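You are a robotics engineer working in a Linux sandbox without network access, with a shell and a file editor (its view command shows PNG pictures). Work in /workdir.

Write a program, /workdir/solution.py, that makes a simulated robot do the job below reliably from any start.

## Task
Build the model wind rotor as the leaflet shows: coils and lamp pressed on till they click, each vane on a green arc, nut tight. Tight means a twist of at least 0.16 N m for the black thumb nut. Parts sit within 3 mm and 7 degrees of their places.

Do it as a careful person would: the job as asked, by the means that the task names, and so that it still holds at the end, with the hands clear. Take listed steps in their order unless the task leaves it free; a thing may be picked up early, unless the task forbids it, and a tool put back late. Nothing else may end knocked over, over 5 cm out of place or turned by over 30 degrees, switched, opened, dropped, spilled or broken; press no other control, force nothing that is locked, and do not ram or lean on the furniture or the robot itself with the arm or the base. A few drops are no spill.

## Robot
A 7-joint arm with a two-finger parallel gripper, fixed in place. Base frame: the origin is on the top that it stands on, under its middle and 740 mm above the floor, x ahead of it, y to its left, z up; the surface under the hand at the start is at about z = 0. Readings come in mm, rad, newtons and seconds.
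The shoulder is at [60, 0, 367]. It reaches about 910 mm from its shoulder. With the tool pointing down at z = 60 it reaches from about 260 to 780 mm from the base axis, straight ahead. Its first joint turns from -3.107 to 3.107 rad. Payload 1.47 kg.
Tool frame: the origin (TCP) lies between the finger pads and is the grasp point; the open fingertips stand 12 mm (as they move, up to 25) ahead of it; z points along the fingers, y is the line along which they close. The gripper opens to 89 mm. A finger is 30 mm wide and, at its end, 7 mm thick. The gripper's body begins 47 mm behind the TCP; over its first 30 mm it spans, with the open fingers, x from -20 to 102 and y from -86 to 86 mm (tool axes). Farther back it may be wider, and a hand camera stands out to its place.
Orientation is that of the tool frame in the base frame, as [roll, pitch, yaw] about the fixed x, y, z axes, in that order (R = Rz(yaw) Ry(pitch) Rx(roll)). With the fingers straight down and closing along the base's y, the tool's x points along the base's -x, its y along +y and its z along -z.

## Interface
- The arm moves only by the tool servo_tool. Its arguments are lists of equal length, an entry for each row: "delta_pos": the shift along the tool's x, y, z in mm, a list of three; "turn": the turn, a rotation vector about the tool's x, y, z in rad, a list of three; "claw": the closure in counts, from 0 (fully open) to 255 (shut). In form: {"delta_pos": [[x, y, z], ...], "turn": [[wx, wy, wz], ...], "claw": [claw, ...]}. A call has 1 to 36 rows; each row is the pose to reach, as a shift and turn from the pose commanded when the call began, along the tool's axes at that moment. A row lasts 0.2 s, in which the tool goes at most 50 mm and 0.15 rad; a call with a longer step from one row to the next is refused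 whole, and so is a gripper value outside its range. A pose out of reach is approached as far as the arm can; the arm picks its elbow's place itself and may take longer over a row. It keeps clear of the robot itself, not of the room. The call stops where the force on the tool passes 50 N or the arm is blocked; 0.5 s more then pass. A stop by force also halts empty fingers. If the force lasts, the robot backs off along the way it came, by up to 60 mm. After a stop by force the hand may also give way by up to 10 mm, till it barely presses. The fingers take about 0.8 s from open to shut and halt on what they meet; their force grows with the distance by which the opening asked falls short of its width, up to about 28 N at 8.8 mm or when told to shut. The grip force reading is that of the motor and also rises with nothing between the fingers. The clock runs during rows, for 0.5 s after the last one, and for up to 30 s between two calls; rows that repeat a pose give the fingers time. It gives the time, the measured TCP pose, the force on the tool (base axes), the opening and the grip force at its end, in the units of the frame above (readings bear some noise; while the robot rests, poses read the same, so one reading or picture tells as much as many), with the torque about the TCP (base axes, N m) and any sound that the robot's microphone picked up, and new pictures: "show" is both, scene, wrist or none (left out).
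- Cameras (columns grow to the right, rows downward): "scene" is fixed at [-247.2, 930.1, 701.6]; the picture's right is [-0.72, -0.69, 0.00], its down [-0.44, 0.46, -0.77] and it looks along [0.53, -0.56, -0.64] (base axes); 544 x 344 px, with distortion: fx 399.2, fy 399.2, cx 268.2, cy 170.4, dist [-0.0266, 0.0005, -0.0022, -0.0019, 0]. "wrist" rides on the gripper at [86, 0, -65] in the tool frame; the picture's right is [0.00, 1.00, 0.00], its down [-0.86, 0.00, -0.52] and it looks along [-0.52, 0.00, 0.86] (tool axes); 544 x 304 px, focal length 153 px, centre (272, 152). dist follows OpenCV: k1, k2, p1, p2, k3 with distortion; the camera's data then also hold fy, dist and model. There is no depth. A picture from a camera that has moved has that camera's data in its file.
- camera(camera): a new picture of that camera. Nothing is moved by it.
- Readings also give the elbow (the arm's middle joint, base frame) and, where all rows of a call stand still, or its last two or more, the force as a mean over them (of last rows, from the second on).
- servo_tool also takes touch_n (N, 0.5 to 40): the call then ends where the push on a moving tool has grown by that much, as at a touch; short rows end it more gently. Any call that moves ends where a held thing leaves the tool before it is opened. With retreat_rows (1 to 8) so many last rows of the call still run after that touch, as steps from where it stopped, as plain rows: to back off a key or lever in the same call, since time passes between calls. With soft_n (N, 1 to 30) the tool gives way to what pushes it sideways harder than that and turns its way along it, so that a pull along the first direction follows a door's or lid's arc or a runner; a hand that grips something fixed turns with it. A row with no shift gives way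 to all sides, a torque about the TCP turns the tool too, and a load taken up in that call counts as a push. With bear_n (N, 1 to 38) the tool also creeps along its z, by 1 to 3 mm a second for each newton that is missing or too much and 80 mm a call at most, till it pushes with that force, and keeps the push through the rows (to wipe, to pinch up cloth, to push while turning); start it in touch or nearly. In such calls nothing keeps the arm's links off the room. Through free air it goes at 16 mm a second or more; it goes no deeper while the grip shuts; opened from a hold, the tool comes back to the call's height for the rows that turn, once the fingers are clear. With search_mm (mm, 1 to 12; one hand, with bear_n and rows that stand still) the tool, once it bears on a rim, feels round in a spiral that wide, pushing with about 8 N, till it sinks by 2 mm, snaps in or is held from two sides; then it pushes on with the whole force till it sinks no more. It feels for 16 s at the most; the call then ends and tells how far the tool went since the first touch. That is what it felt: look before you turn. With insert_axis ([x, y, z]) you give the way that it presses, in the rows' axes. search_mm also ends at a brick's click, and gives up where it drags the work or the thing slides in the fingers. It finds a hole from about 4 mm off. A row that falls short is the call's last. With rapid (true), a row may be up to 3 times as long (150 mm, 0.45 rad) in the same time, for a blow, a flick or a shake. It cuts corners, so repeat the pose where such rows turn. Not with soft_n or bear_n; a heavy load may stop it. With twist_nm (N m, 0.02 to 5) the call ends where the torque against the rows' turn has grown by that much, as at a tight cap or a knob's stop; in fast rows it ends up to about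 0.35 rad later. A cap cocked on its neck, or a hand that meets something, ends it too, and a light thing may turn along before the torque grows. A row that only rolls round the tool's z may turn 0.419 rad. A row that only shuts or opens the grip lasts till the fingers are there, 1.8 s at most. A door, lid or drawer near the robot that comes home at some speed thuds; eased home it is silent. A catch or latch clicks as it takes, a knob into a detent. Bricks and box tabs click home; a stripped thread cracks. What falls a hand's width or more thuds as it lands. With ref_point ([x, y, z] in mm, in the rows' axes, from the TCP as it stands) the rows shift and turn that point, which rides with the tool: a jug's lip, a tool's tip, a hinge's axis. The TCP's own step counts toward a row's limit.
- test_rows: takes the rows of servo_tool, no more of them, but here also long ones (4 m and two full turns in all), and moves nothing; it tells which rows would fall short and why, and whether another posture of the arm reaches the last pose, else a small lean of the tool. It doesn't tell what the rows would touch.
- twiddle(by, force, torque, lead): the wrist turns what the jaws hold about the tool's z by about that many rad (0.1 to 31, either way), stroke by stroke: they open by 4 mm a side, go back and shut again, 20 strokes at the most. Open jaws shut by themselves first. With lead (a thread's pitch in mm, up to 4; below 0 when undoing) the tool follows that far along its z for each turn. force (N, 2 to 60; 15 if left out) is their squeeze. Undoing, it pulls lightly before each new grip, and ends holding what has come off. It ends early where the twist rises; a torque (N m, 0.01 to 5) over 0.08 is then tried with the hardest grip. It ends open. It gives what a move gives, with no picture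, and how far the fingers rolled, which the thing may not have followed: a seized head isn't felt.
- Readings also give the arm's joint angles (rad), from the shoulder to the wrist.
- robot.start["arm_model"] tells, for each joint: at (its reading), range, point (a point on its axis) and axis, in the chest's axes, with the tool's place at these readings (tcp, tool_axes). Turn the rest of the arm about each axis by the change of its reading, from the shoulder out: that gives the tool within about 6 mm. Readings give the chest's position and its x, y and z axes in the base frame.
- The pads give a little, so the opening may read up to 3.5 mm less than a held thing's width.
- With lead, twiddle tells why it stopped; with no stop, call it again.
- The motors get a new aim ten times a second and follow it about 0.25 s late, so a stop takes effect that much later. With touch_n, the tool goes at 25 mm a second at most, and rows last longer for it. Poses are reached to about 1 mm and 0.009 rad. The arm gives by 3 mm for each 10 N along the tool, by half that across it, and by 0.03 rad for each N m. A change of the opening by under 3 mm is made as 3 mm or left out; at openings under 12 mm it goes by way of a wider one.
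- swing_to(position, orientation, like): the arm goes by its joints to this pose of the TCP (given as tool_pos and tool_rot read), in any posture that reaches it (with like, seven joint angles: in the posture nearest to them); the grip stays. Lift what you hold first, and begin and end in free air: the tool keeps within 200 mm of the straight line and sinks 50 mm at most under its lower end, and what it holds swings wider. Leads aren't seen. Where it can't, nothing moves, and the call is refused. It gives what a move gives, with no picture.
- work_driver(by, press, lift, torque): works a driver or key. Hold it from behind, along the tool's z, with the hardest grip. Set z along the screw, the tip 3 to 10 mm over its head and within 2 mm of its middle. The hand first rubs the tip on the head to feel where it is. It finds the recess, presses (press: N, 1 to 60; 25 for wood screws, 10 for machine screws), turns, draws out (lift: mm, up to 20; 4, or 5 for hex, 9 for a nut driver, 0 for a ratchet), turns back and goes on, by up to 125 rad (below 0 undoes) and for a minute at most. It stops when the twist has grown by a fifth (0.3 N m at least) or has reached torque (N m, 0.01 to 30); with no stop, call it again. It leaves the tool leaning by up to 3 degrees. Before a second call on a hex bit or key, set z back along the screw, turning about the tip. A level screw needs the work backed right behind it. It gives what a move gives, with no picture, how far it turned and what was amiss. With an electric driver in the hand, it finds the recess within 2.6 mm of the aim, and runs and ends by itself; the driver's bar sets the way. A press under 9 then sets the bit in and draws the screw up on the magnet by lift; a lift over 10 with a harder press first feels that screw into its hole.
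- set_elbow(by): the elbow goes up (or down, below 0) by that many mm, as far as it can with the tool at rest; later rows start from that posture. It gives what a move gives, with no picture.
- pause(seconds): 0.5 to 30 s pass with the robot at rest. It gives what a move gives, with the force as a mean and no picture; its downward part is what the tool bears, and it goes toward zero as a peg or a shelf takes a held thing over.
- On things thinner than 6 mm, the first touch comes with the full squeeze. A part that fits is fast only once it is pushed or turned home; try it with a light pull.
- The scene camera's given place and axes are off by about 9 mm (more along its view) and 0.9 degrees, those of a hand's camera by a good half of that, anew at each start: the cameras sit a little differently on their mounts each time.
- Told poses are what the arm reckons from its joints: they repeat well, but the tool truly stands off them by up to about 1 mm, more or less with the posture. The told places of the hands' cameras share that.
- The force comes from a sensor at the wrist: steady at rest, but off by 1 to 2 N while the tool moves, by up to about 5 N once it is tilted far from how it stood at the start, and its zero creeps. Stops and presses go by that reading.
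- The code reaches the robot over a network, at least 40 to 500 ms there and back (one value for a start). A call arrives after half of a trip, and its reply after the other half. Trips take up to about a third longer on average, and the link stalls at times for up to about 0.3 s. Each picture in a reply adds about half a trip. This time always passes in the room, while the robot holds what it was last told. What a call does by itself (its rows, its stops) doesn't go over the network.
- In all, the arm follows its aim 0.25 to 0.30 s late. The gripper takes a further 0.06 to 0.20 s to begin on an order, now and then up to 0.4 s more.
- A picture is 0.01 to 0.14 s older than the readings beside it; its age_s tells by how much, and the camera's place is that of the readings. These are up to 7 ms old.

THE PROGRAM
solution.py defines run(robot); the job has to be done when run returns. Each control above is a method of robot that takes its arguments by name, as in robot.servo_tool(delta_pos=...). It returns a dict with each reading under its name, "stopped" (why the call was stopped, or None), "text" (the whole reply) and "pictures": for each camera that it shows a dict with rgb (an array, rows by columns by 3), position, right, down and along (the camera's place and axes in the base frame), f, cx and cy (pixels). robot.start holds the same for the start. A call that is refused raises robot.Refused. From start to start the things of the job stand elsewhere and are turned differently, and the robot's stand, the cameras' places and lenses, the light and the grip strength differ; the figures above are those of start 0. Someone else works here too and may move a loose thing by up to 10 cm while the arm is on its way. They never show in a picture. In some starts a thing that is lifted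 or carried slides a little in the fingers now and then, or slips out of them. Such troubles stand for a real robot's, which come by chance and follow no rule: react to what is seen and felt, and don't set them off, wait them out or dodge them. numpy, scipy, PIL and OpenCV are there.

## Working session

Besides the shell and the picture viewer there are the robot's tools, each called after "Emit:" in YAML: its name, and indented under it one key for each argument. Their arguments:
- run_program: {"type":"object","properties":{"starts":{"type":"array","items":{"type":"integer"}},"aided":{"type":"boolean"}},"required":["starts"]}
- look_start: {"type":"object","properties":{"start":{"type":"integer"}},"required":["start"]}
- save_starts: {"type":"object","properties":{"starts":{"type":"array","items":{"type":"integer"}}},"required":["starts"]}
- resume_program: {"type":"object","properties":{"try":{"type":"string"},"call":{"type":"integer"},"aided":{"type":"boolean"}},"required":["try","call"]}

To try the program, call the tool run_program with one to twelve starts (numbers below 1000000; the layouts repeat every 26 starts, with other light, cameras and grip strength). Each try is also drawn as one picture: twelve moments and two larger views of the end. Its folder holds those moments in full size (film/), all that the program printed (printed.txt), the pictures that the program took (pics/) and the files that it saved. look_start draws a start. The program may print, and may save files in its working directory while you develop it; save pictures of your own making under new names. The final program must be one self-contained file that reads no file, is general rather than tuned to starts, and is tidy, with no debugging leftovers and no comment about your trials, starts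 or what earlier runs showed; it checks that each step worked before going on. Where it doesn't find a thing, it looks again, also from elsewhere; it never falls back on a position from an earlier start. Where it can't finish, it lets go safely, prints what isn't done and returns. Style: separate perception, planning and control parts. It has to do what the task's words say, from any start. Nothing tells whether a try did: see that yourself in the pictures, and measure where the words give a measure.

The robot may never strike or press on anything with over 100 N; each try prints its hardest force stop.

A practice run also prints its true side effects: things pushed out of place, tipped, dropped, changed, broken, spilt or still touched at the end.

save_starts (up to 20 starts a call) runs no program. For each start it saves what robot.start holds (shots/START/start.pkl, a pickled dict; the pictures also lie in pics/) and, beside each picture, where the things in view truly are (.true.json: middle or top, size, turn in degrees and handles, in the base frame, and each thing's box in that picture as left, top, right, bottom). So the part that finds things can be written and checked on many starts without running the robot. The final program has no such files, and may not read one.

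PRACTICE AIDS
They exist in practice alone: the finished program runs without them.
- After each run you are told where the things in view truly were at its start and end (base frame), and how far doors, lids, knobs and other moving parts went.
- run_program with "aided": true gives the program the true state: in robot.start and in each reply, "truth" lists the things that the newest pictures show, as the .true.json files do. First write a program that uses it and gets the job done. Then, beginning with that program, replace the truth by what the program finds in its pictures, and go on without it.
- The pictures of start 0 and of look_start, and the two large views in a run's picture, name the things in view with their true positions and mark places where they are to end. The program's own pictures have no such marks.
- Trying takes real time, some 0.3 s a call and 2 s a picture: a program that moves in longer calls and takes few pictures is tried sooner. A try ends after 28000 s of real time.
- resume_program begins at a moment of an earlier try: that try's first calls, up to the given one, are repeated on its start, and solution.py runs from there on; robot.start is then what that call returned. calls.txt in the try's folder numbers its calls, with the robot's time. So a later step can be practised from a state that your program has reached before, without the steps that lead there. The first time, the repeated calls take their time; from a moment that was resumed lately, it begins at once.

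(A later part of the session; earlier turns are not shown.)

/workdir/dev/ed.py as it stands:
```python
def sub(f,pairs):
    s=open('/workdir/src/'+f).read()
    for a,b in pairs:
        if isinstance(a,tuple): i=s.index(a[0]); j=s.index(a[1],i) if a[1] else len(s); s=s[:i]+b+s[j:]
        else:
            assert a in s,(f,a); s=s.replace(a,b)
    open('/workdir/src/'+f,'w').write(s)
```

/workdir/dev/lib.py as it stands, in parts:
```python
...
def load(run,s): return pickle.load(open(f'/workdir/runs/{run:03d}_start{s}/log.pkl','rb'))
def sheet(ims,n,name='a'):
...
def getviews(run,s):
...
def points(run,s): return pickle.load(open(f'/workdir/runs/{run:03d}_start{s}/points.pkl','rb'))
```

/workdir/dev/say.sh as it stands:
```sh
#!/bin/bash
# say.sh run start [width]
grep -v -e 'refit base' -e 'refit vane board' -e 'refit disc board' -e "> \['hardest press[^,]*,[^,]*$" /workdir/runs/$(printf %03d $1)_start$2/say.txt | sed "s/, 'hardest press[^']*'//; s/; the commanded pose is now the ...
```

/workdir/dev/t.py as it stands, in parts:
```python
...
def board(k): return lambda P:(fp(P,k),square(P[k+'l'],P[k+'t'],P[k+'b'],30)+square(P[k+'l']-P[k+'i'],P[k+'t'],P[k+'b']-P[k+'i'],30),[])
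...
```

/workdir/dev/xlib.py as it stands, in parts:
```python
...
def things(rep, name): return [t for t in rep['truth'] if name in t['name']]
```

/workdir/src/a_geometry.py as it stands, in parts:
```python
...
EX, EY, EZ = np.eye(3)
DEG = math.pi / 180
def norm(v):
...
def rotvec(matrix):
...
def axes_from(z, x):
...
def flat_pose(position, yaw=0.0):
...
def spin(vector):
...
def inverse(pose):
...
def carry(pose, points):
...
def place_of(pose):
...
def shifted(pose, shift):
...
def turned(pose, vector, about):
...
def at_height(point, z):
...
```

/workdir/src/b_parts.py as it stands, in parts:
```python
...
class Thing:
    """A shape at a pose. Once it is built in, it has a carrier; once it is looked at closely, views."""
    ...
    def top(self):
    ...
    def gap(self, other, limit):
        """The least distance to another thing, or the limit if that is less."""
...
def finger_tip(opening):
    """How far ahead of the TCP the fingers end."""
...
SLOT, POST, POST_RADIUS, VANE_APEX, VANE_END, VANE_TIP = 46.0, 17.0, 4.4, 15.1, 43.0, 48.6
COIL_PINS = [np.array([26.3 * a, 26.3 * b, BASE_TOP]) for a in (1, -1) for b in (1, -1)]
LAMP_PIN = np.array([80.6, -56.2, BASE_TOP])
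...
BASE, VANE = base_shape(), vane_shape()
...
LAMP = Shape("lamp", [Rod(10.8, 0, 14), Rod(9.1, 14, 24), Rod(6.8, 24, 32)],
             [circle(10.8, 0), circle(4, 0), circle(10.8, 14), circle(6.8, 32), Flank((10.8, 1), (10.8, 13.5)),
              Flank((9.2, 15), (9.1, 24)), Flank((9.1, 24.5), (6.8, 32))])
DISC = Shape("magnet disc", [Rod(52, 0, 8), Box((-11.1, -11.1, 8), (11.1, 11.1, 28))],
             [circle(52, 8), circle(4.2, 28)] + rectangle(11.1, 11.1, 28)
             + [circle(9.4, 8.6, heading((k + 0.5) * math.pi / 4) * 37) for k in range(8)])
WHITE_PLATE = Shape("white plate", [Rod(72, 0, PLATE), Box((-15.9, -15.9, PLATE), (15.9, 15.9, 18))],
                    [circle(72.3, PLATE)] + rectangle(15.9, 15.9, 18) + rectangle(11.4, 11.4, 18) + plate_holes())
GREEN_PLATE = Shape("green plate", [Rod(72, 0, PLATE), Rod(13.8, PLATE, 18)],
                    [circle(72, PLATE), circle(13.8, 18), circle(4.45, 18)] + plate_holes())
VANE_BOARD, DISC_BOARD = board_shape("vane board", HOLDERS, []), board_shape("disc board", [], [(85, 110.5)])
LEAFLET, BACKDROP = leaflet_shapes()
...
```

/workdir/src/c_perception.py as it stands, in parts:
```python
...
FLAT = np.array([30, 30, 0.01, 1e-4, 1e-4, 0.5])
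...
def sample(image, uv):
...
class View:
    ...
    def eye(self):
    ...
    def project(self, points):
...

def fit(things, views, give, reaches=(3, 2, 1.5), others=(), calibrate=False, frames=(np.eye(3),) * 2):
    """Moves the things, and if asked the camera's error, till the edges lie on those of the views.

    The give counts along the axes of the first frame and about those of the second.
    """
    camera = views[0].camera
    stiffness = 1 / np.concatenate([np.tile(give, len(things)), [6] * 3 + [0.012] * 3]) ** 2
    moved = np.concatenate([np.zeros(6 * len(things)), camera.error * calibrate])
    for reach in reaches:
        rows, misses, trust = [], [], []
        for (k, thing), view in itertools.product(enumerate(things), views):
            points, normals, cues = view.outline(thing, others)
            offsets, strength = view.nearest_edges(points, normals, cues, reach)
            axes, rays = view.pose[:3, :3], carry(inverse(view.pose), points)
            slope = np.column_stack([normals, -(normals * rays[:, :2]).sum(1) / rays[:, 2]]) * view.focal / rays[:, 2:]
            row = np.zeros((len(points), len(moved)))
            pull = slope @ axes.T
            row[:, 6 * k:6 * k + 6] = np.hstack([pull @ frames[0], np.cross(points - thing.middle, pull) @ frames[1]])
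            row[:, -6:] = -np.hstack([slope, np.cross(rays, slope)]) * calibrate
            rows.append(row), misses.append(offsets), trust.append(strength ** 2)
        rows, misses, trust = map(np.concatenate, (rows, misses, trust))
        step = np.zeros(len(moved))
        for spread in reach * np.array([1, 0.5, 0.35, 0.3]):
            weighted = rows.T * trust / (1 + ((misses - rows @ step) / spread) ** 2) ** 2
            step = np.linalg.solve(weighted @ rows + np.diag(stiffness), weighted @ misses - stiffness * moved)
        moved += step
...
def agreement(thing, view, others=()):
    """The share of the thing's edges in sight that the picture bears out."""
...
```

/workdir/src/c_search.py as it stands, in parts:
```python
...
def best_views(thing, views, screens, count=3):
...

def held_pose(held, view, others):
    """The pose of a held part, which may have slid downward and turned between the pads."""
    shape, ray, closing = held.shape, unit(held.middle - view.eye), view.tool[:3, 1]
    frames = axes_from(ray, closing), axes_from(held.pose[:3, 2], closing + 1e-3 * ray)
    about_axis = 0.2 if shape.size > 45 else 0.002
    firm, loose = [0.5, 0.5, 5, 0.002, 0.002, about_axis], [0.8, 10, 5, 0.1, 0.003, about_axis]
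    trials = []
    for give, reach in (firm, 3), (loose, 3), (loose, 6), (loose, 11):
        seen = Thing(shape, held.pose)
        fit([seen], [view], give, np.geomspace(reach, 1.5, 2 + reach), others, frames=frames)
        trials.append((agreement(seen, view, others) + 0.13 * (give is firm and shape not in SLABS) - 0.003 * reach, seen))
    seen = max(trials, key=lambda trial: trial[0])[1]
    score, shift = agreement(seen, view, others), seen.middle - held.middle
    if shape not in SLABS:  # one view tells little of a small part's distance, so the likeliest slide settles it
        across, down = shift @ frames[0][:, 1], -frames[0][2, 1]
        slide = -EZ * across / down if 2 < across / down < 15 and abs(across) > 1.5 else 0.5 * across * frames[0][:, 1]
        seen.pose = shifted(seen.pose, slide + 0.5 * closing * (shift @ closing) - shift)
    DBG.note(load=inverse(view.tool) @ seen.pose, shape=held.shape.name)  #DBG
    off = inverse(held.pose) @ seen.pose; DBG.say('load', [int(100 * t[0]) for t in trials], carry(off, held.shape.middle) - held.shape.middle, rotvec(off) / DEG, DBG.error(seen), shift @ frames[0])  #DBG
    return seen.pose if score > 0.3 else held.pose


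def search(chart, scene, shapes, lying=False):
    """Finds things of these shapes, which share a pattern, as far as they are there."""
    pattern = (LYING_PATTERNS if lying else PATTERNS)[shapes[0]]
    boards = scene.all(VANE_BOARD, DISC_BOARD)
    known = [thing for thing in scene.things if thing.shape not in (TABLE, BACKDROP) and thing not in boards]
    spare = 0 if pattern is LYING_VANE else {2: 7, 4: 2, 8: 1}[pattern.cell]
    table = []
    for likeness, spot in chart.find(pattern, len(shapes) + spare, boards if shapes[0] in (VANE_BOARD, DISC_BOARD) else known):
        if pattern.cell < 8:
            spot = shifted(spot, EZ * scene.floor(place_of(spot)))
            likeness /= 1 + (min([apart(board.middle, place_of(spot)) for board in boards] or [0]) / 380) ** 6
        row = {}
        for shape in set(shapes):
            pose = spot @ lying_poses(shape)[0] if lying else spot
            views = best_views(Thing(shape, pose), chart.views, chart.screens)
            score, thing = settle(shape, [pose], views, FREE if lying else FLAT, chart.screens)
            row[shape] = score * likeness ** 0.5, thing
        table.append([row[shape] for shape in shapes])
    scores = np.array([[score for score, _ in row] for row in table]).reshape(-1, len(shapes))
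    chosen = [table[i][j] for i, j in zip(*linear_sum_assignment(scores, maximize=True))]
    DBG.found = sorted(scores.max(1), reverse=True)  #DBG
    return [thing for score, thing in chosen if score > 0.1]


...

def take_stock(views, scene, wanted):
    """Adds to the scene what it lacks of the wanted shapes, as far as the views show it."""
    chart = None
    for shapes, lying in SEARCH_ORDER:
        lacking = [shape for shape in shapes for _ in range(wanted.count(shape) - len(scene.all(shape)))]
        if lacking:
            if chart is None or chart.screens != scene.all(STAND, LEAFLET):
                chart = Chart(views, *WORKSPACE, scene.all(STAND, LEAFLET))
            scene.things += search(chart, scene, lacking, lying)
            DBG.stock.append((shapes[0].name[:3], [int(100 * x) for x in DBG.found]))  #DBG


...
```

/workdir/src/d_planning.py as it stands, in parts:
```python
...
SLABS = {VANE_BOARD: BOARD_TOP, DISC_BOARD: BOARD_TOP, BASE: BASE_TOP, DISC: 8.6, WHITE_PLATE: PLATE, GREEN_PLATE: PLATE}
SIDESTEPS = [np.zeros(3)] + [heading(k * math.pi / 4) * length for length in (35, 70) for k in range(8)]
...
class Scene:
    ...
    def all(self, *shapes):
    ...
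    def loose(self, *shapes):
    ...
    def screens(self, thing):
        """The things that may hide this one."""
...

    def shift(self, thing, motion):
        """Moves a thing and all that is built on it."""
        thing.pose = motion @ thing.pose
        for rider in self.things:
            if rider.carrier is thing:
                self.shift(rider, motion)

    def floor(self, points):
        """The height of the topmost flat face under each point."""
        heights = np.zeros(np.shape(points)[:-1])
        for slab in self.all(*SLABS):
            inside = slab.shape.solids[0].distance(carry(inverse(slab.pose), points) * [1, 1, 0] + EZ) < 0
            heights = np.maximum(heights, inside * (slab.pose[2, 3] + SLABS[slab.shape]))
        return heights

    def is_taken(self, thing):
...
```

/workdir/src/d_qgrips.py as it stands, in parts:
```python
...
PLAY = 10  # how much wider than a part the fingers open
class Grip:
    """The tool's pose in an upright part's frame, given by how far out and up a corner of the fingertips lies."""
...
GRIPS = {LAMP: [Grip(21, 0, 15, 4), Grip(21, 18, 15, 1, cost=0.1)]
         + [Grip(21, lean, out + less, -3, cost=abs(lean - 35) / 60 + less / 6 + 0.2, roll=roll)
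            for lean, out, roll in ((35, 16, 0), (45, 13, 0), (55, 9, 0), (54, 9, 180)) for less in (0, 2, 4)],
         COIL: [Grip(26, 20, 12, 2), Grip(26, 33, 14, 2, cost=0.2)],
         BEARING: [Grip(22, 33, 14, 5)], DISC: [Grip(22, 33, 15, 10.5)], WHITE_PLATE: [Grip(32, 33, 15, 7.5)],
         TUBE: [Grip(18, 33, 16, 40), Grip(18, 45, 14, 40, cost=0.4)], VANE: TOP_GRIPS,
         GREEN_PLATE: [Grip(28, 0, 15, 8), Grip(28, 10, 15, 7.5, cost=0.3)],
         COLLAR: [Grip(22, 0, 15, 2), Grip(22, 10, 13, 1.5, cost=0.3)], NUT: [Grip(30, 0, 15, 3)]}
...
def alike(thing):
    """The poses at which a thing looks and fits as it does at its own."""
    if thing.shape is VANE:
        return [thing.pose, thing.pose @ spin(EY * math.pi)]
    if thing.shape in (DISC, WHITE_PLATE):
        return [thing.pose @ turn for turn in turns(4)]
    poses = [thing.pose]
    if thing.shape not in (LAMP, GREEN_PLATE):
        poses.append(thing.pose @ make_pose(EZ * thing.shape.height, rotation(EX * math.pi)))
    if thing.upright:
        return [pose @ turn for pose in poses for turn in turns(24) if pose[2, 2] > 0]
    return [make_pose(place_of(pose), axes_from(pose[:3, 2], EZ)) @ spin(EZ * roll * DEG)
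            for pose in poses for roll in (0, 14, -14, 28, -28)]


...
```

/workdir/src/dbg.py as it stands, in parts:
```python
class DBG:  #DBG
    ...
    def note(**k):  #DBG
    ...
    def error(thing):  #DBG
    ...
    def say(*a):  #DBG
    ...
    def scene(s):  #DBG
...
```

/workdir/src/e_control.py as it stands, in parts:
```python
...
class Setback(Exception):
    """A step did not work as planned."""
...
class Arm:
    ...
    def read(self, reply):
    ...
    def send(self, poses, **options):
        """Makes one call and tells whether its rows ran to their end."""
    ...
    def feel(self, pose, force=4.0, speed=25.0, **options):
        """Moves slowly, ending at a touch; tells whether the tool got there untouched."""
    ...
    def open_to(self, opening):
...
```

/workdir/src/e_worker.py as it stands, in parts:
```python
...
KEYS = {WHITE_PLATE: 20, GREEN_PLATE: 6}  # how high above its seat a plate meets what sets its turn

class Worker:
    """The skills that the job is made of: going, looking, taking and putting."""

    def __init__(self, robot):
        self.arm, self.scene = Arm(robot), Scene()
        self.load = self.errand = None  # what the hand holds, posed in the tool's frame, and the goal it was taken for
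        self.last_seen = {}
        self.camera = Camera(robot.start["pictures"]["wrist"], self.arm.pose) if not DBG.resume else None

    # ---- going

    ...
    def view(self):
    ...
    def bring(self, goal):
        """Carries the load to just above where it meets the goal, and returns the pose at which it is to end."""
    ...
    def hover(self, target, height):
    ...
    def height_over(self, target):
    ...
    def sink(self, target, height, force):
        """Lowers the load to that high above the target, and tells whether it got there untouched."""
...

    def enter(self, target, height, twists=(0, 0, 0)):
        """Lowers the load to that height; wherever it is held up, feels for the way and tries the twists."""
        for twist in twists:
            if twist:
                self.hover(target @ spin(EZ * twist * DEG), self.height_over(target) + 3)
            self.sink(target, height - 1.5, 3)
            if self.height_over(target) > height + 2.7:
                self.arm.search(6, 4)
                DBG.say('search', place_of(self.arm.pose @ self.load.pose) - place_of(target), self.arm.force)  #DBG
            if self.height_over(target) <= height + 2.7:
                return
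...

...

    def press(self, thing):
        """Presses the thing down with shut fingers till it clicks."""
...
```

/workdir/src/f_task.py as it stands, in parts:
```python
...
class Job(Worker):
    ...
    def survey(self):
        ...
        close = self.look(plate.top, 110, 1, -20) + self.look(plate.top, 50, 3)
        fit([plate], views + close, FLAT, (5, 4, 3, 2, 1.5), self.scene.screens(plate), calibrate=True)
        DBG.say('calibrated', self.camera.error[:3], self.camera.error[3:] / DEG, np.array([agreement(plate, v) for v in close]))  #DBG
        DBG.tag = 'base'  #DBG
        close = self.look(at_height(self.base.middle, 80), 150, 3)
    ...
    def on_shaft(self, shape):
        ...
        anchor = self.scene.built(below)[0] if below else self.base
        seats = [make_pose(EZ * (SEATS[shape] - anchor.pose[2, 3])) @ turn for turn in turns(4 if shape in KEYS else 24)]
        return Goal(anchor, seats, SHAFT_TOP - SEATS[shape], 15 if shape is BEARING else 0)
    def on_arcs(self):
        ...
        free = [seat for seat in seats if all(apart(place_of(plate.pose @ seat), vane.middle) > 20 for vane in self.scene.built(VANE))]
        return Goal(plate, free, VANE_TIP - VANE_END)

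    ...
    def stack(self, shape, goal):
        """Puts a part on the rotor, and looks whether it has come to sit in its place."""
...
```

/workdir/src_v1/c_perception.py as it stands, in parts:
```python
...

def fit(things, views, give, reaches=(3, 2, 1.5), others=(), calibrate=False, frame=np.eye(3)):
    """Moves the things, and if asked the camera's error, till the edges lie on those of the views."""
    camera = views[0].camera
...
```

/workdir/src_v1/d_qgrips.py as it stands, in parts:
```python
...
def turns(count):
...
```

```bash
cd /workdir && for s in 1 3 7 9; do echo "-- $s"; dev/say.sh 17 $s 190 | sed -n '/===== 8 /,/===== 9 /p' | grep -e sink -e search -e '>' -e SETB -e review -e 'refit m' -e load; done; echo; for a in "15 34" "17 1" "17 3" "17 7" "17 9"; do echo "-- $a"; dev/say.sh $a 100 | sed -n '/===== 10 /,/===== 14 /p' | grep -A1 -e 'refit white' | grep sink | cut -d' ' -f2,5-; done
```

```text
-- 1
554 #59 inspect white plate -> white plate 0.82 [230.6 -221.8 15 ] [-0.1 0.4 -0 ] level ERR[0.6 0.2 -0 ] yaw -0.4 tilt 0
572 #61 load [74, 78, 77, 77] [-0.1 0 0 ] [-0.2 0.2 0.1] ERR[-0.3 0.3 0.2] yaw -0.2 tilt 0
572 #61 refit magnet disc 0.85 0.85 [-0.1 -0 -0 ] 0.07 ERR[0.9 0.3 -0 ] yaw -0.2 tilt 0
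579 #61 sink 23.5 True [-0.3 1 22.6] [0.1 -0.3 -1.5]
584 #61 sink -1.5 False [0.3 -0.5 -0 ] [0.6 -0.1 -0.3]
594 #63 refit magnet disc 0.41 0.77 [1.3 -0.6 -0 ] -0.29 ERR[0.9 -0.1 -0 ] yaw -0.5 tilt 0
594 #63 review 0.79 [-0.1 -0.3 0.5] -0.07 ERR[0.9 -0.1 -0 ] yaw 0.5 tilt 0
-- 3
559 #53 inspect white plate -> white plate 0.77 [232.2 -245.8 15 ] [0.5 -1 0 ] level ERR[0.2 0.2 0 ] yaw 0.4 tilt 0
580 #55 load [66, 76, 75, 74] [0.3 -0.4 0.6] [-0.2 0.4 -0.4] ERR[0.1 0.3 0.2] yaw -0.2 tilt 0
580 #55 refit magnet disc 0.85 0.88 [-0.2 -0 -0 ] 0.06 ERR[0.2 1.1 -0 ] yaw 0.4 tilt 0
588 #55 sink 23.5 True [0.7 -0 23.8] [0.3 0.4 -0.6]
592 #55 sink -1.5 False [0.1 0.3 20.7] [0.6 0.2 0.5]
598 #55 > ['went: [1.7, -1.7, -20.8]' SANK]
598 #55 search [1.7 -1.1 -0.2] [-0.1 0.2 0.7]
608 #57 refit magnet disc 0.62 0.79 [0.9 -0.3 -0 ] 0.2 ERR[1.3 0.1 -0 ] yaw -0.5 tilt 0
608 #57 review 0.77 [-0 0.3 1.3] -0.49 ERR[0.3 1.1 -0 ] yaw 0.5 tilt 0
-- 7
661 #53 inspect white plate -> white plate 0.81 [211.7 -155 15 ] [-0 -0.1 0 ] level ERR[-0.3 -0 0 ] yaw -0.5 tilt 0
684 #55 load [48, 73, 72, 71] [0.5 0 1.6] [0.2 0.2 -0.2] ERR[-0.3 -0.1 0.1] yaw -0.7 tilt 0
684 #55 refit magnet disc 0.84 0.85 [-0 -0.2 -0 ] -0.02 ERR[0.8 -0.1 -0 ] yaw -0.3 tilt 0
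695 #55 sink 23.5 True [-0.5 -0.1 23.5] [0.2 -0.3 -0.8]
699 #55 sink -1.5 False [-0.4 0 20.1] [0.3 -0.6 -0.7]
719 #55 > ['went: [1.6, -0.8, 0.0]']
719 #55 search [1.5 -0.3 0.7] [-10 8.2 7.2]
732 #57 refit magnet disc 0.3 0.77 [1.8 -0.2 -0 ] 0.46 ERR[1.7 0 -0 ] yaw 0.2 tilt 0
732 #57 review 0.72 [-0 -0.2 1.6] 0.22 ERR[0.7 0 -0 ] yaw 0.2 tilt 0
-- 9
586 #63 inspect white plate -> white plate 0.78 [198.9 -195.3 15 ] [1 0.6 0 ] level ERR[-0.1 0.7 0 ] yaw 0.0 tilt 0
606 #65 load [62, 64, 63, 62] [0.6 0.2 0.4] [0.1 -0.1 -0.1] ERR[0.3 0.4 0.8] yaw -0.1 tilt 0
606 #65 refit magnet disc 0.68 0.8 [-0.4 -0.4 0 ] 0.01 ERR[-1.2 -0.5 0 ] yaw 0.0 tilt 0
612 #65 sink 23.5 True [0 -0.2 23.2] [-0.6 -0.2 -0.5]
614 #65 sink -1.5 False [-0.2 -0.3 20.5] [-0.7 -0.2 0.7]
621 #65 > ['went: [2.1, 2.1, -20.0]' SANK]
621 #65 search [2.2 1.8 0.5] [-0.9 -0.9 0.6]
621 #65 > ['stopped in row 1: the force on the tool passed its limit at 50 N (the readings are from after the stop)']
631 #67 refit magnet disc 0.44 0.8 [1 0.9 -0 ] 0.12 ERR[-0.4 0.3 0 ] yaw 0.2 tilt 0
631 #67 review 0.64 [-0.1 -0 2.3] -0.79 ERR[-1.4 -0.7 0 ] yaw 0.2 tilt 0

-- 15 34
#7 True [-0.1 0.5 -1.1] [-0.5 -0.3 0.6]
#22 True [-0 -0.2 -1.5] [0.2 0.3 1.3]
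#62 True [-0.2 0.4 -0.8] [0.1 -0.2 0.9]
#70 True [-0.4 0.5 -1.8] [0.1 -0.3 1 ]
-- 17 1
#83 True [-0.5 -0.6 -1.3] [-0.4 -0.5 -0.7]
#96 False [0.5 0.4 0.3] [0.5 -0.2 0.2]
#106 False [0.6 -0.2 3.9] [0.3 0 0.8]
-- 17 3
#69 False [0.6 0.1 1.9] [0.3 0.2 0.4]
#79 True [0.4 -0 -1.8] [1 0.7 -0.1]
#89 False [0.1 0.4 0.6] [0.4 0 1 ]
#99 False [0.8 -0.5 -0 ] [0.5 0.4 1.1]
-- 17 7
#72 False [0.8 0.4 1.6] [-0.2 -0.4 1.7]
#129 True [-0.4 -0.2 -0.8] [-0.1 -0.5 0.9]
#141 False [0.6 0.2 5.5] [-0.2 -0.3 1.6]
#149 False [0.7 0.8 2.5] [0.1 -0.4 1.3]
-- 17 9
#82 False [0.4 0.2 2.4] [-0.4 -0.3 2.1]
#92 True [-0 0.5 -1.2] [-0.4 0.2 0.9]
#160 False [0.5 -0.5 5.1] [-0.4 -0.2 2.1]
#168 False [1.4 0.4 5.4] [-0.4 0.2 2 ]
```

```bash
cd /workdir && export OMP_NUM_THREADS=1
python3 - <<'E'
exec(open('dev/ed.py').read())
sub('c_search.py',[(("def held_pose","def search("),'''def held_pose(held, view, others):
    """The pose of a held part, which may have slid downward and, if it is big, tipped between the pads."""
    def trial(slide, tip):
        start = turned(shifted(held.pose, -EZ * slide), closing * tip * DEG, carry(view.tool, EZ * 18))
        seen = Thing(shape, start)
        fit([seen], [view], [0.5, 0.3, 3, 0.002, 0.002, 0.002], (2, 1.5, 1.5), others, frame=frame)
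        return agreement(seen, view, others) - 0.07 * (bool(slide) + bool(tip)) - 0.004 * (slide + abs(tip)), start

    shape, closing = held.shape, view.tool[:3, 1]
    frame = axes_from(held.middle - view.eye, closing)
    trials = [trial(slide, tip) for slide in range(0, 13, 2) for tip in ((0, 4, -4, 8, -8) if shape.size > 30 else [0])]
    score, pose = max(trials, key=lambda found: found[0])
    seen = Thing(shape, pose if score > 0.3 else held.pose)
    if shape in SLABS:
        fit([seen], [view], [2, 2, 2, 0.03, 0.03, 0.03], (3, 2, 1.5), others)
    DBG.note(load=inverse(view.tool) @ seen.pose, shape=held.shape.name)  #DBG
    off = inverse(held.pose) @ seen.pose; DBG.say('load', [int(100 * t) for t in (trials[0][0], score, 0, 0)], carry(off, held.shape.middle) - held.shape.middle, rotvec(off) / DEG, DBG.error(seen))  #DBG
    return seen.pose


''')])
sub('c_perception.py',[("calibrate=False, frames=(np.eye(3),) * 2):","calibrate=False, frame=np.eye(3)):"),("frames[0]","frame"),("frames[1]","frame"),
('lie on those of the views.\n\n    The give counts along the axes of the first frame and about those of the second.\n    """','lie on those of the views."""')])
E
timeout 550 python3 /tmp/h3.py
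```

```text
   16:34:24 vane True [0.8 1.9 2.1 6.2 0.  0.8 1.9 2.1 6.2 0. ] ['1']
   17:1:55 magnet disc False [-0.5 -0.4  3.1 -0.1  0.  -0.7 -0.3 -0.6 -0.3  4.1] ['4']
   17:1:65 spacer tube False [-0.5  0.5 -0.8  0.   0.  -0.5  0.5 -2.8  0.   0. ] ['1']
   17:1:76 vane True [ 0.6 -1.  -0.1 -4.4  0.   0.6 -1.  -0.1 -4.4  0. ] ['176']
   17:3:105 green plate False [ -0.3   0.5  -0.1 -15.1   0.    0.    0.4   0.5 -14.   -0.2] ['0']
   17:3:116 green plate False [-0.8  0.7  1.2 30.3  0.  -0.5 -0.3  0.6 30.3 -0. ] ['0']
   17:3:123 green plate False [ 0.3  0.5 -0.1 15.5  0.   0.5  0.4  0.1 15.4 -0.3] ['0']
   17:3:130 green plate False [-0.9 -0.2 -0.7 44.8  0.  -0.7  0.2 -0.1 44.7 -0.8] ['0']
   17:3:137 green plate False [ -0.6  -0.2   0.1 -15.1   0.   -0.2  -0.2   1.  -14.6   0.3] ['1']
   17:7:49 magnet disc False [-0.5 -0.1  3.1  0.3  0.  -0.6  0.1  0.2  0.3  3.9] ['4']
   17:7:68 vane True [ 0.2  0.6 -0.2  1.9  0.   0.2 -0.5  0.2  1.9 -4. ] ['0']
   17:7:72 vane False [ 0.1  0.9  3.3 -0.3  0.   0.1  0.9  3.3 -0.3  0. ] ['2']
   17:7:125 vane True [-0.5  1.8  0.6  4.1  0.  -0.5  1.8  0.6  4.1  0. ] ['179']
   17:7:155 green plate False [  0.1  -0.1   0.  -30.8   0.    0.    0.4   0.2 -30.8  -0.7] ['0']
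   17:9:88 vane True [-0.1 -1.1  1.4  8.   0.  -0.1 -1.1  1.4  8.   0. ] ['0']
   17:9:168 vane False [ 0.4 -0.7  2.6  0.2  0.   0.4 -0.7  2.6  0.2  0. ] ['180']
   17:9:174 green plate False [  0.4  -1.1   0.  -30.1   0.    0.1  -0.5   0.4 -30.1  -0. ] ['0']
('vane', True) 18 [0.5 1.  1.1 3.  0. ] [0.5 1.  1.1 3.  0.9] [0.5 1.  2.6 3.  1.3] [0.5 0.9 2.4 3.  2.8]
('vane', False) 16 [0.6 0.6 1.4 0.6 0. ] [0.6 0.6 1.4 0.6 0. ] [0.6 0.6 4.9 0.6 0. ] [0.6 2.3 4.5 0.6 4.1]
('lamp', True) 9 [0.5 0.8 1.2 0.  0. ] [0.5 0.8 0.8 0.  0. ] [0.5 0.8 1.7 0.  0. ] [0.5 0.9 1.9 0.  5. ]
('coil', False) 19 [0.5 0.7 0.6 0.  0. ] [0.5 0.7 0.6 0.  0. ] [0.5 0.7 2.2 0.  0. ] [0.5 0.7 2.8 0.  5. ]
('bearing', False) 4 [0.4 0.8 0.3 0.  0. ] [0.4 0.8 0.3 0.  0. ] [0.4 0.8 1.  0.  0. ] [0.4 0.9 2.  0.  5. ]
('magnet disc', False) 4 [0.6 0.3 2.2 0.2 0. ] [0.6 0.2 0.8 0.2 2.8] [0.6 0.3 0.8 0.3 2.8] [0.6 0.3 0.7 0.3 2.9]
('white plate', False) 4 [0.4 0.4 0.8 0.3 0. ] [0.3 0.3 0.5 0.4 0.2] [0.3 0.3 0.5 0.4 0.2] [0.3 0.3 0.5 0.4 0.2]
('spacer tube', False) 4 [0.5 0.5 0.6 0.  0. ] [0.5 0.5 1.5 0.  0. ] [0.5 0.8 1.8 0.  4. ] [0.5 1.2 3.1 0.  5. ]
('lamp', False) 4 [0.3 0.8 0.7 0.  0. ] [0.3 0.8 0.7 0.  0. ] [0.3 0.8 2.2 0.  0. ] [0.3 0.5 1.8 0.  5. ]
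('green plate', False) 8 [ 0.5  0.5  0.5 26.2  0. ] [ 0.4  0.4  0.5 26.   0.4] [ 0.4  0.3  0.5 26.   0.3] [ 0.9  0.8  3.  26.1  3.1]
('collar', False) 1 [0.8 0.3 0.2 0.  0. ] [0.8 0.3 0.2 0.  0. ] [0.8 0.3 0.8 0.  0. ] [0.8 0.2 1.8 0.  5. ]
```

```bash
cd /workdir && export OMP_NUM_THREADS=1 && python3 - <<'E'
exec(open('dev/ed.py').read())
sub('d_qgrips.py',[("GREEN_PLATE: [Grip(28, 0, 15, 8), Grip(28, 10, 15, 7.5, cost=0.3)],","GREEN_PLATE: [Grip(28, lean, 15, 8, side=side, cost=lean / 30) for lean in (0, 10) for side in range(0, 90, 15)],"),
("    if thing.shape in (DISC, WHITE_PLATE):\n","    if thing.shape in SLABS:\n"),("    if thing.shape not in (LAMP, GREEN_PLATE):","    if thing.shape is not LAMP:")])
sub('d_planning.py',[(('    def shift(self, thing, motion):','    def floor('),'''    def shift(self, thing, motion):
        """Moves a thing and all that is built on it."""
        thing.pose = motion @ thing.pose
        for rider in self.things:
            if rider.carrier is thing:
                self.shift(rider, motion)

    def drag(self, board, shift):
        """Moves a board and all that lies on it."""
        for thing in self.loose(*GRIPS):
            if thing.gap(board, 3) < 3:
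                thing.pose, thing.views = shifted(thing.pose, shift), []
        board.pose = shifted(board.pose, shift)

''')])
sub('e_worker.py',[(("KEYS = ","\n\nclass Worker"),'''PIN_LENGTH = VANE_TIP - VANE_END
VANE_PROBES = [flat_pose((x, y, 0), twist * DEG) for x, y, twist in sorted(
    itertools.product((0, 1.5, -1.5), (0, 1.5, -1.5, 3, -3), (0, 4, -4, 8, -8)), key=lambda off: norm(np.divide(off, (0.6, 1.1, 3.3))))[:17]]
PLATE_PROBES = [spin(EZ * twist * DEG) for twist in (0, 1.2, -1.2, 2.4, -2.4, 3.6, -3.6)]
'''),
(("    def enter(","    def press("),'''    def enter(self, target, height, leeway, twists=(0, 0)):
        """Lowers the load to that height, give or take the leeway; where it is held up, feels for the way."""
        for twist in twists:
            if twist:
                self.hover(target @ spin(EZ * twist * DEG), self.height_over(target) + 3)
            self.sink(target, height - 1.5, 3)
            if self.height_over(target) > height + leeway:
                self.arm.search(6, 4)
                DBG.say('search', place_of(self.arm.pose @ self.load.pose) - place_of(target), self.arm.force)  #DBG
            if self.height_over(target) <= height + leeway:
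                return
        raise Setback(f"the {self.load.shape.name} didn't go on")

    def plug(self, target, offsets):
        """Sets the load down at one offset from the target after another, and tells whether the pins went home."""
        def probe(offset):
            if heights:
                self.arm.feel(shifted(self.arm.aim, EZ * (PIN_LENGTH + 2)), 8)
                self.hover(target @ offset, self.height_over(target))
            for force in 3, 7:
                if self.height_over(target) > 1.2:
                    self.sink(target, -2, force)
            return self.height_over(target)

        heights = []
        for offset in offsets:
            heights.append(probe(offset))
            home = max(2.4, np.median(heights) - 3.8 if len(heights) > 2 else 0)
            if heights[-1] < home or min(heights) < home and probe(offsets[np.argmin(heights)]) < home:
                return True
        return False

    def release(self, pose):
        """Lets go of the load, which is to come to rest at this pose, and rises clear of it."""
        arm, thing = self.arm, Thing(self.load.shape, pose)
        arm.send([shifted(arm.pose, EZ * 0.8)])
        opening, arm.holds, self.load = arm.holds + PLAY, 0, None
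        self.scene.things.append(thing)
        arm.open_to(opening)
        self.rise_from(thing)
        return thing

    def rise_from(self, thing):
        arm = self.arm
        tips = carry(arm.pose, [(x, 0, finger_tip(arm.opening)) for x in (15, -15)])[:, 2].min()
        if not arm.feel(shifted(arm.aim, EZ * max(10, thing.top[2] - tips + 10)), 7):
            raise Setback("the fingers caught on something")

    def put(self, goal):
        """Puts the load on one of the goal's seats, and returns it as a thing of the scene."""
        def astray():
            return at_height(place_of(self.arm.pose @ self.load.pose) - place_of(target), 0)

        target, shape = self.bring(goal), self.load.shape
        if goal.anchor is self.scene.table:
            self.sink(target, -8, 3)
            target = shifted(target, EZ * self.height_over(target) * (self.height_over(target) < -3.5))
        elif shape is WHITE_PLATE:
            self.enter(target, 25, 8)
            self.hover(target, self.height_over(target))
            self.enter(target, 0, 6, (0, 1.5, -1.5, 3, -3))
        elif shape is GREEN_PLATE:
            self.enter(target, PIN_LENGTH + 6, 4)
            if not self.plug(shifted(target, astray()), PLATE_PROBES):
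                raise Setback("the green plate didn't go on the vanes' pins")
        elif shape is not VANE:
            self.enter(target, goal.drop, 2.7 if goal.rise < 20 else 7)
        elif not self.plug(target, VANE_PROBES):
            self.hover(target, PIN_LENGTH + 3)
            self.enter(target, 0, 2.7, [0])
            if goal.anchor.shape is VANE_BOARD:
                self.scene.drag(goal.anchor, astray())
                target = shifted(target, astray())
        return self.release(target)

''')])
sub('f_task.py',[("turns(4 if shape in KEYS else 24)","turns(4 if shape in (WHITE_PLATE, GREEN_PLATE) else 24)"),("VANE_TIP - VANE_END","PIN_LENGTH")])
sub('e_worker.py',[("PIN_LENGTH = VANE_TIP - VANE_END\n","")])
sub('b_parts.py',[("COIL_PINS = [","PIN_LENGTH = VANE_TIP - VANE_END\nCOIL_PINS = [")])
sub('d_qgrips.py',[("VANE_TIP - VANE_END","PIN_LENGTH")])
E
grep -h -e 'calibrated' -e ' stock ' runs/01[3-7]_start*/say.txt | cut -c1-110; dev/say.sh 17 13 200 | head -8
```

```text
28.5 #10 stock [-2.4 5.4 -4.9 -0. 0. 0. ] [('whi', [69, 8, 6]), ('mag', [36, 2, 2]), ('van', [70, 68, 59, 55])
69.2 #14 calibrated [-2.7 6.1 -5.5] [-0. 0.2 0.5] [0.6 0.7 0.7 0.7]
25.4 #10 stock [ 2.2 2.1 9.4 0. -0. 0. ] [('whi', [76, 7, 5]), ('mag', [44, 5, 4]), ('van', [73, 72, 71, 68]),
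66.2 #14 calibrated [1.9 2.2 9.4] [ 0.1 -0.1 0.1] [0.8 0.8 0.8 0.7]
22.0 #10 stock [-0.6 1.3 -3.1 0. -0. -0. ] [('whi', [78, 16, 4]), ('mag', [57, 3, 3]), ('van', [77, 74, 73, 35
64.7 #14 calibrated [-0.8 1.2 -3.6] [-0. -0. -0.6] [0.8 0.8 0.7 0.8]
21.7 #10 stock [ 2. 7.6 -12.5 0. 0. -0. ] [('whi', [79, 4, 1]), ('mag', [62, 3, 0]), ('van', [75, 73, 48, 45])
56.9 #14 calibrated [ 0.6 6.4 -11.7] [ 0.1 0.2 -0.5] [0.8 0.8 0.8 0.8]
28.9 #10 stock [-0.3 -3.7 4.4 -0. -0. 0. ] [('whi', [79, 11, 8]), ('mag', [57, 5, 1]), ('van', [76, 74, 73, 67
76.6 #14 calibrated [-2.1 -6. 4.3] [-0.1 -0.2 -0.1] [0.8 0.8 0.8 0.8]
31.1 #10 stock [-2.4 5.2 -4.9 -0. 0. 0. ] [('whi', [68, 9, 6]), ('mag', [35, 3, 1]), ('van', [70, 69, 59, 56])
77.0 #14 calibrated [-2.7 6.1 -5.4] [-0. 0.2 0.5] [0.6 0.7 0.7 0.7]
23.8 #10 stock [-0.7 1.4 -3.1 0. -0. -0. ] [('whi', [77, 16, 3]), ('mag', [57, 3, 3]), ('van', [78, 75, 73, 34
69.3 #14 calibrated [-0.8 1.3 -3.6] [-0. -0. -0.6] [0.8 0.8 0.8 0.8]
22.6 #10 stock [ 2.1 7.1 -13. 0. 0. -0. ] [('whi', [81, 4, 2]), ('mag', [64, 3, 0]), ('van', [75, 74, 48, 45])
62.4 #14 calibrated [ 0.7 6.5 -11.6] [ 0.1 0.2 -0.5] [0.9 0.8 0.8 0.8]
36.0 #10 stock [ 0.9 -2.2 4.7 0. -0. -0. ] [('whi', [74, 4, 4]), ('mag', [54, 4, 3]), ('van', [73, 65, 56, 51]
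84.8 #14 calibrated [ 0.2 -3.5 4.5] [ 0. -0.4 -0.4] [0.8 0.8 0.8 0.7]
33.0 #10 stock [ 8.3 -1.3 2.5 0. -0. -0. ] [('whi', [68, 5, 3]), ('mag', [63, 1, 1]), ('van', [79, 77, 71, 70]
80.0 #14 calibrated [ 8.1 -1.8 2.6] [ 0. -0.1 -0.1] [0.8 0.8 0.8 0.8]
19.7 #10 stock [ 4.8 0.5 2.9 -0. -0. 0. ] [('whi', [78, 11, 7]), ('mag', [54, 4, 1]), ('van', [79, 78, 74, 71]
62.2 #14 calibrated [ 2.9 -0.6 3.4] [-0.4 -0.3 -0. ] [0.8 0.8 0.8 0.8]
28.1 #10 stock [-2.5 -0. -2.6 0. -0. -0. ] [('whi', [75, 12, 4]), ('mag', [48, 4, 2]), ('van', [74, 70, 70, 57
78.7 #14 calibrated [-2.9 0.6 -1.8] [ 0.5 -0.3 -0.1] [0.7 0.8 0.8 0.8]
33.1 #10 stock [10.1 7.7 0. -0. 0. -0. ] [('whi', [69, 5, 2]), ('mag', [45, 4, 3]), ('van', [77, 76, 70, 65]),
81.0 #14 calibrated [ 9.3 6.7 -0.8] [-0.5 0.3 -0. ] [0.7 0.8 0.8 0.7]
23.8 #10 stock [-3. -2.2 -1.6 -0. 0. -0. ] [('whi', [79, 8, 4]), ('mag', [65, 5, 4]), ('van', [65, 57, 55, 51]
68.9 #14 calibrated [-2.5 -0.3 1.3] [-0.3 1.1 -0.8] [0.9 0.8 0.2 0.2]
25.1 #10 stock [ 4.4 0.6 3.4 0. -0. -0. ] [('whi', [78, 11, 7]), ('mag', [53, 4, 1]), ('van', [74, 73, 72, 50]
68.5 #14 calibrated [3.7 0.3 2.8] [ 0.3 -0. -0.6] [0.8 0.8 0.7 0.7]
28.0 #10 stock [ 1.4 -4.8 5.1 0. 0. 0. ] [('whi', [60, 8, 6]), ('mag', [33, 3, 1]), ('van', [69, 68, 67, 55]),
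74.3 #14 calibrated [ 0.5 -4.3 4.7] [0.4 0.3 0.2] [0.6 0.7 0.6 0.6]
33.0 #10 stock [ 1. 0.5 0.9 -0. 0. -0. ] [('whi', [71, 10, 8]), ('mag', [40, 5, 3]), ('van', [75, 71, 71, 63])
81.2 #14 calibrated [0.3 1. 0.7] [-0.7 0.2 -0.1] [0.7 0.8 0.8 0.8]
21.8 #10 stock [ 4.4 -4.3 -2.9 -0. -0. 0. ] [('whi', [69, 10, 5]), ('mag', [5, 5, 4]), ('van', [71, 69, 67, 67
65.0 #14 calibrated [ 3.4 -4. -2.8] [-0.1 -0.3 0. ] [0.7 0.7 0.7 0.7]
0 #-1 ===== -1 survey
23 #10 stock [-3 -2.2 -1.6 -0 0 -0 ] [('whi', [79, 8, 4]), ('mag', [65, 5, 4]), ('van', [65, 57, 55, 51]), ('lam', [40]), ('lam', [45, 9, 8, 8, 7, 6, 4, 3]), ('coi', [65, 64, 62, 61, 49, 13, 8, 6, 4, 
68 #14 calibrated [-2.5 -0.3 1.3] [-0.3 1.1 -0.8] [0.9 0.8 0.2 0.2]
81 #17 base [304 81.8 0 ] 172.88 0.49 ERR[-2 6.8 0.5] yaw 1.9 tilt 0
90 #19 inspect spacer tube -> spacer tube 0.56 [432.5 -309.7 22.9] [-3.7 -5 -12.6]  ERR[1.5 -0.7 -12.1] tilt 0
90 #19 ===== 0 clear
90 #19 ===== 1 lamp
105 #21 inspect lamp -> lamp 0.29 [433.6 343.4 35.2] [2.5 3.5 16.6]  ERR[-4.4 9.4 19.2] tilt 94
```

```bash
cd /workdir && export OMP_NUM_THREADS=1 && python3 - <<'E'
exec(open('dev/ed.py').read())
sub('c_search.py',[("def take_stock(",'''def calibrate(plate, far, close, screens):
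    """Finds how the camera sits on the hand from views of a plate, and tells whether they all agree."""
    camera, trials = far[0].camera, []
    rough = camera.error
    for shift in SIDESTEPS[:9]:
        camera.error, seen = rough + np.append(0.2 * shift @ camera.mount[:3, :3], np.zeros(3)), Thing(plate.shape, plate.pose)
        fit([seen], far, FLAT, (6, 4, 2), screens)
        fit([seen], far + close, FLAT, (10, 8, 6, 4, 3, 2, 1.5), screens, calibrate=True)
        trials.append(([agreement(seen, view, screens) for view in close], camera.error, seen.pose))
    scores, camera.error, plate.pose = max(trials, key=lambda trial: min(trial[0]))
    DBG.say('calibrated', camera.error[:3], camera.error[3:] / DEG, np.array(scores) * 100, [int(100 * min(t[0])) for t in trials])  #DBG
    return min(scores) > 0.75 * max(scores) > 0.3


def take_stock(''')])
sub('f_task.py',[(("        fit([plate], views + close","        DBG.tag = 'base'"),'''        if not calibrate(plate, best_views(plate, views, screens, 5), close, self.scene.screens(plate)):
            raise Setback("the views of the green plate don't agree")
''')])
E
cat > /tmp/c1.py <<'E'
exec(open('/workdir/dev/lib.py').read())
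ims=[]
for run,s in [(17,s) for s in (13,11,5,1,3,7,9,12)]+[(14,s) for s in (2,6,16,34)]:
    cam,V=getviews(run,s); P=points(run,s); vars(cam).update(P[0]['camera']); sc=DBG.scene(P[0]); old=cam.error.copy()
    far=[v for v in V[:12] if v.tag=='sweep']; close=[v for v in V if v.tag=='green']; plate=sc.all(GREEN_PLATE)[0]
    if s!=13: cam.error=old+[8,0,0,0,0,0]
    t=time.time(); ok=calibrate(plate,best_views(plate,far,[sc.stand],5),close,sc.screens(plate)); print(s,ok,round(time.time()-t,1),old[:3],DBG.lines[-1][5:])
    b=sc.all(BASE)[0]; Vb=[v for v in V if v.tag=='base']; fit([b],Vb,FLAT,(6,4,3,2))
    g=carry(b.pose,np.stack(np.broadcast_arrays(np.arange(-105,105,.66)[None],np.arange(80,-80,-.66)[:,None],22),-1))
    ims.append((255*(np.mean([sample(v.rgb,v.project(g)) for v in Vb[:1]],0).clip(0,255)/255)**.7).astype('u1'))
sheet(ims,4)
E
timeout 500 python3 /tmp/c1.py
```

```text
13 True 3.0 [-2.5  -0.31  1.26]  calibrated [-2.7 3.4 3.5] [-0.3 0.7 -0.2] [83.3 79.7 82.2 77.4] [77, 18, 19, 17, 22, 77, 77, 19, 17]
11 True 3.0 [-2.95  0.62 -1.79]  calibrated [-3. 0.6 -1.8] [ 0.5 -0.3 -0.1] [72.7 77.5 77.9 79.4] [17, 17, 16, 15, 16, 16, 72, 72, 21]
5 True 2.6 [ 0.46 -4.27  4.71]  calibrated [ 0.4 -4.2 4.8] [0.4 0.3 0.3] [57.2 69.8 62.7 63.9] [10, 11, 11, 11, 9, 9, 56, 56, 57]
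1 True 3.3 [ 2.94 -0.62  3.37]  calibrated [ 2.9 -0.6 3.4] [-0.4 -0.3 -0. ] [80. 82. 78. 76.7] [16, 17, 15, 14, 25, 11, 76, 76, 72]
3 True 2.7 [3.7  0.26 2.79]  calibrated [3.3 0.4 2.8] [ 0.3 0.1 -0.5] [75.7 82.2 72.2 73.5] [15, 14, 14, 14, 14, 12, 72, 72, 17]
7 True 3.0 [0.29 1.05 0.74]  calibrated [0.4 0.9 0.7] [-0.7 0.2 -0.1] [73.2 78.8 75.5 74.8] [17, 16, 13, 14, 12, 73, 73, 73, 73]
9 True 3.0 [ 3.38 -3.97 -2.79]  calibrated [ 3.2 -3.7 -2.7] [-0. -0.3 0. ] [64.9 69.4 69.1 65.9] [22, 19, 18, 20, 19, 18, 64, 64, 27]
12 True 3.2 [ 9.28  6.67 -0.79]  calibrated [ 9.3 6.6 -0.8] [-0.5 0.3 -0. ] [73.2 79. 75.7 73.8] [16, 15, 13, 16, 22, 14, 73, 73, 73]Traceback (most recent call last):
  File "/tmp/c1.py", line 5, in <module>
    far=[v for v in V[:12] if v.tag=='sweep']; close=[v for v in V if v.tag=='green']; plate=sc.all(GREEN_PLATE)[0]
                                                                                             ~~~~~~~~~~~~~~~~~~~^^^
IndexError: list index out of range
```

View /workdir/v/a.png

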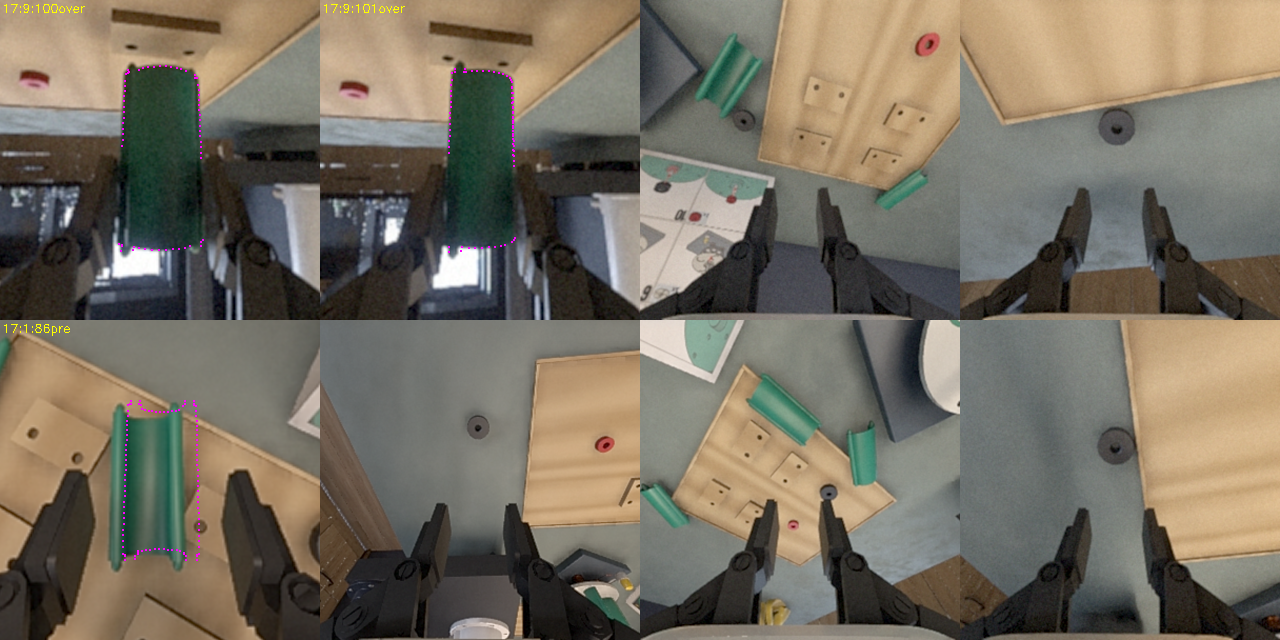

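```bash
cd /workdir && export OMP_NUM_THREADS=1 && sed -i 's/+\[(14,s) for s in (2,6,16,34)\]//; s/; print(s,ok.*//' /tmp/c1.py && timeout 500 python3 /tmp/c1.py
```

```text
(no output)
```

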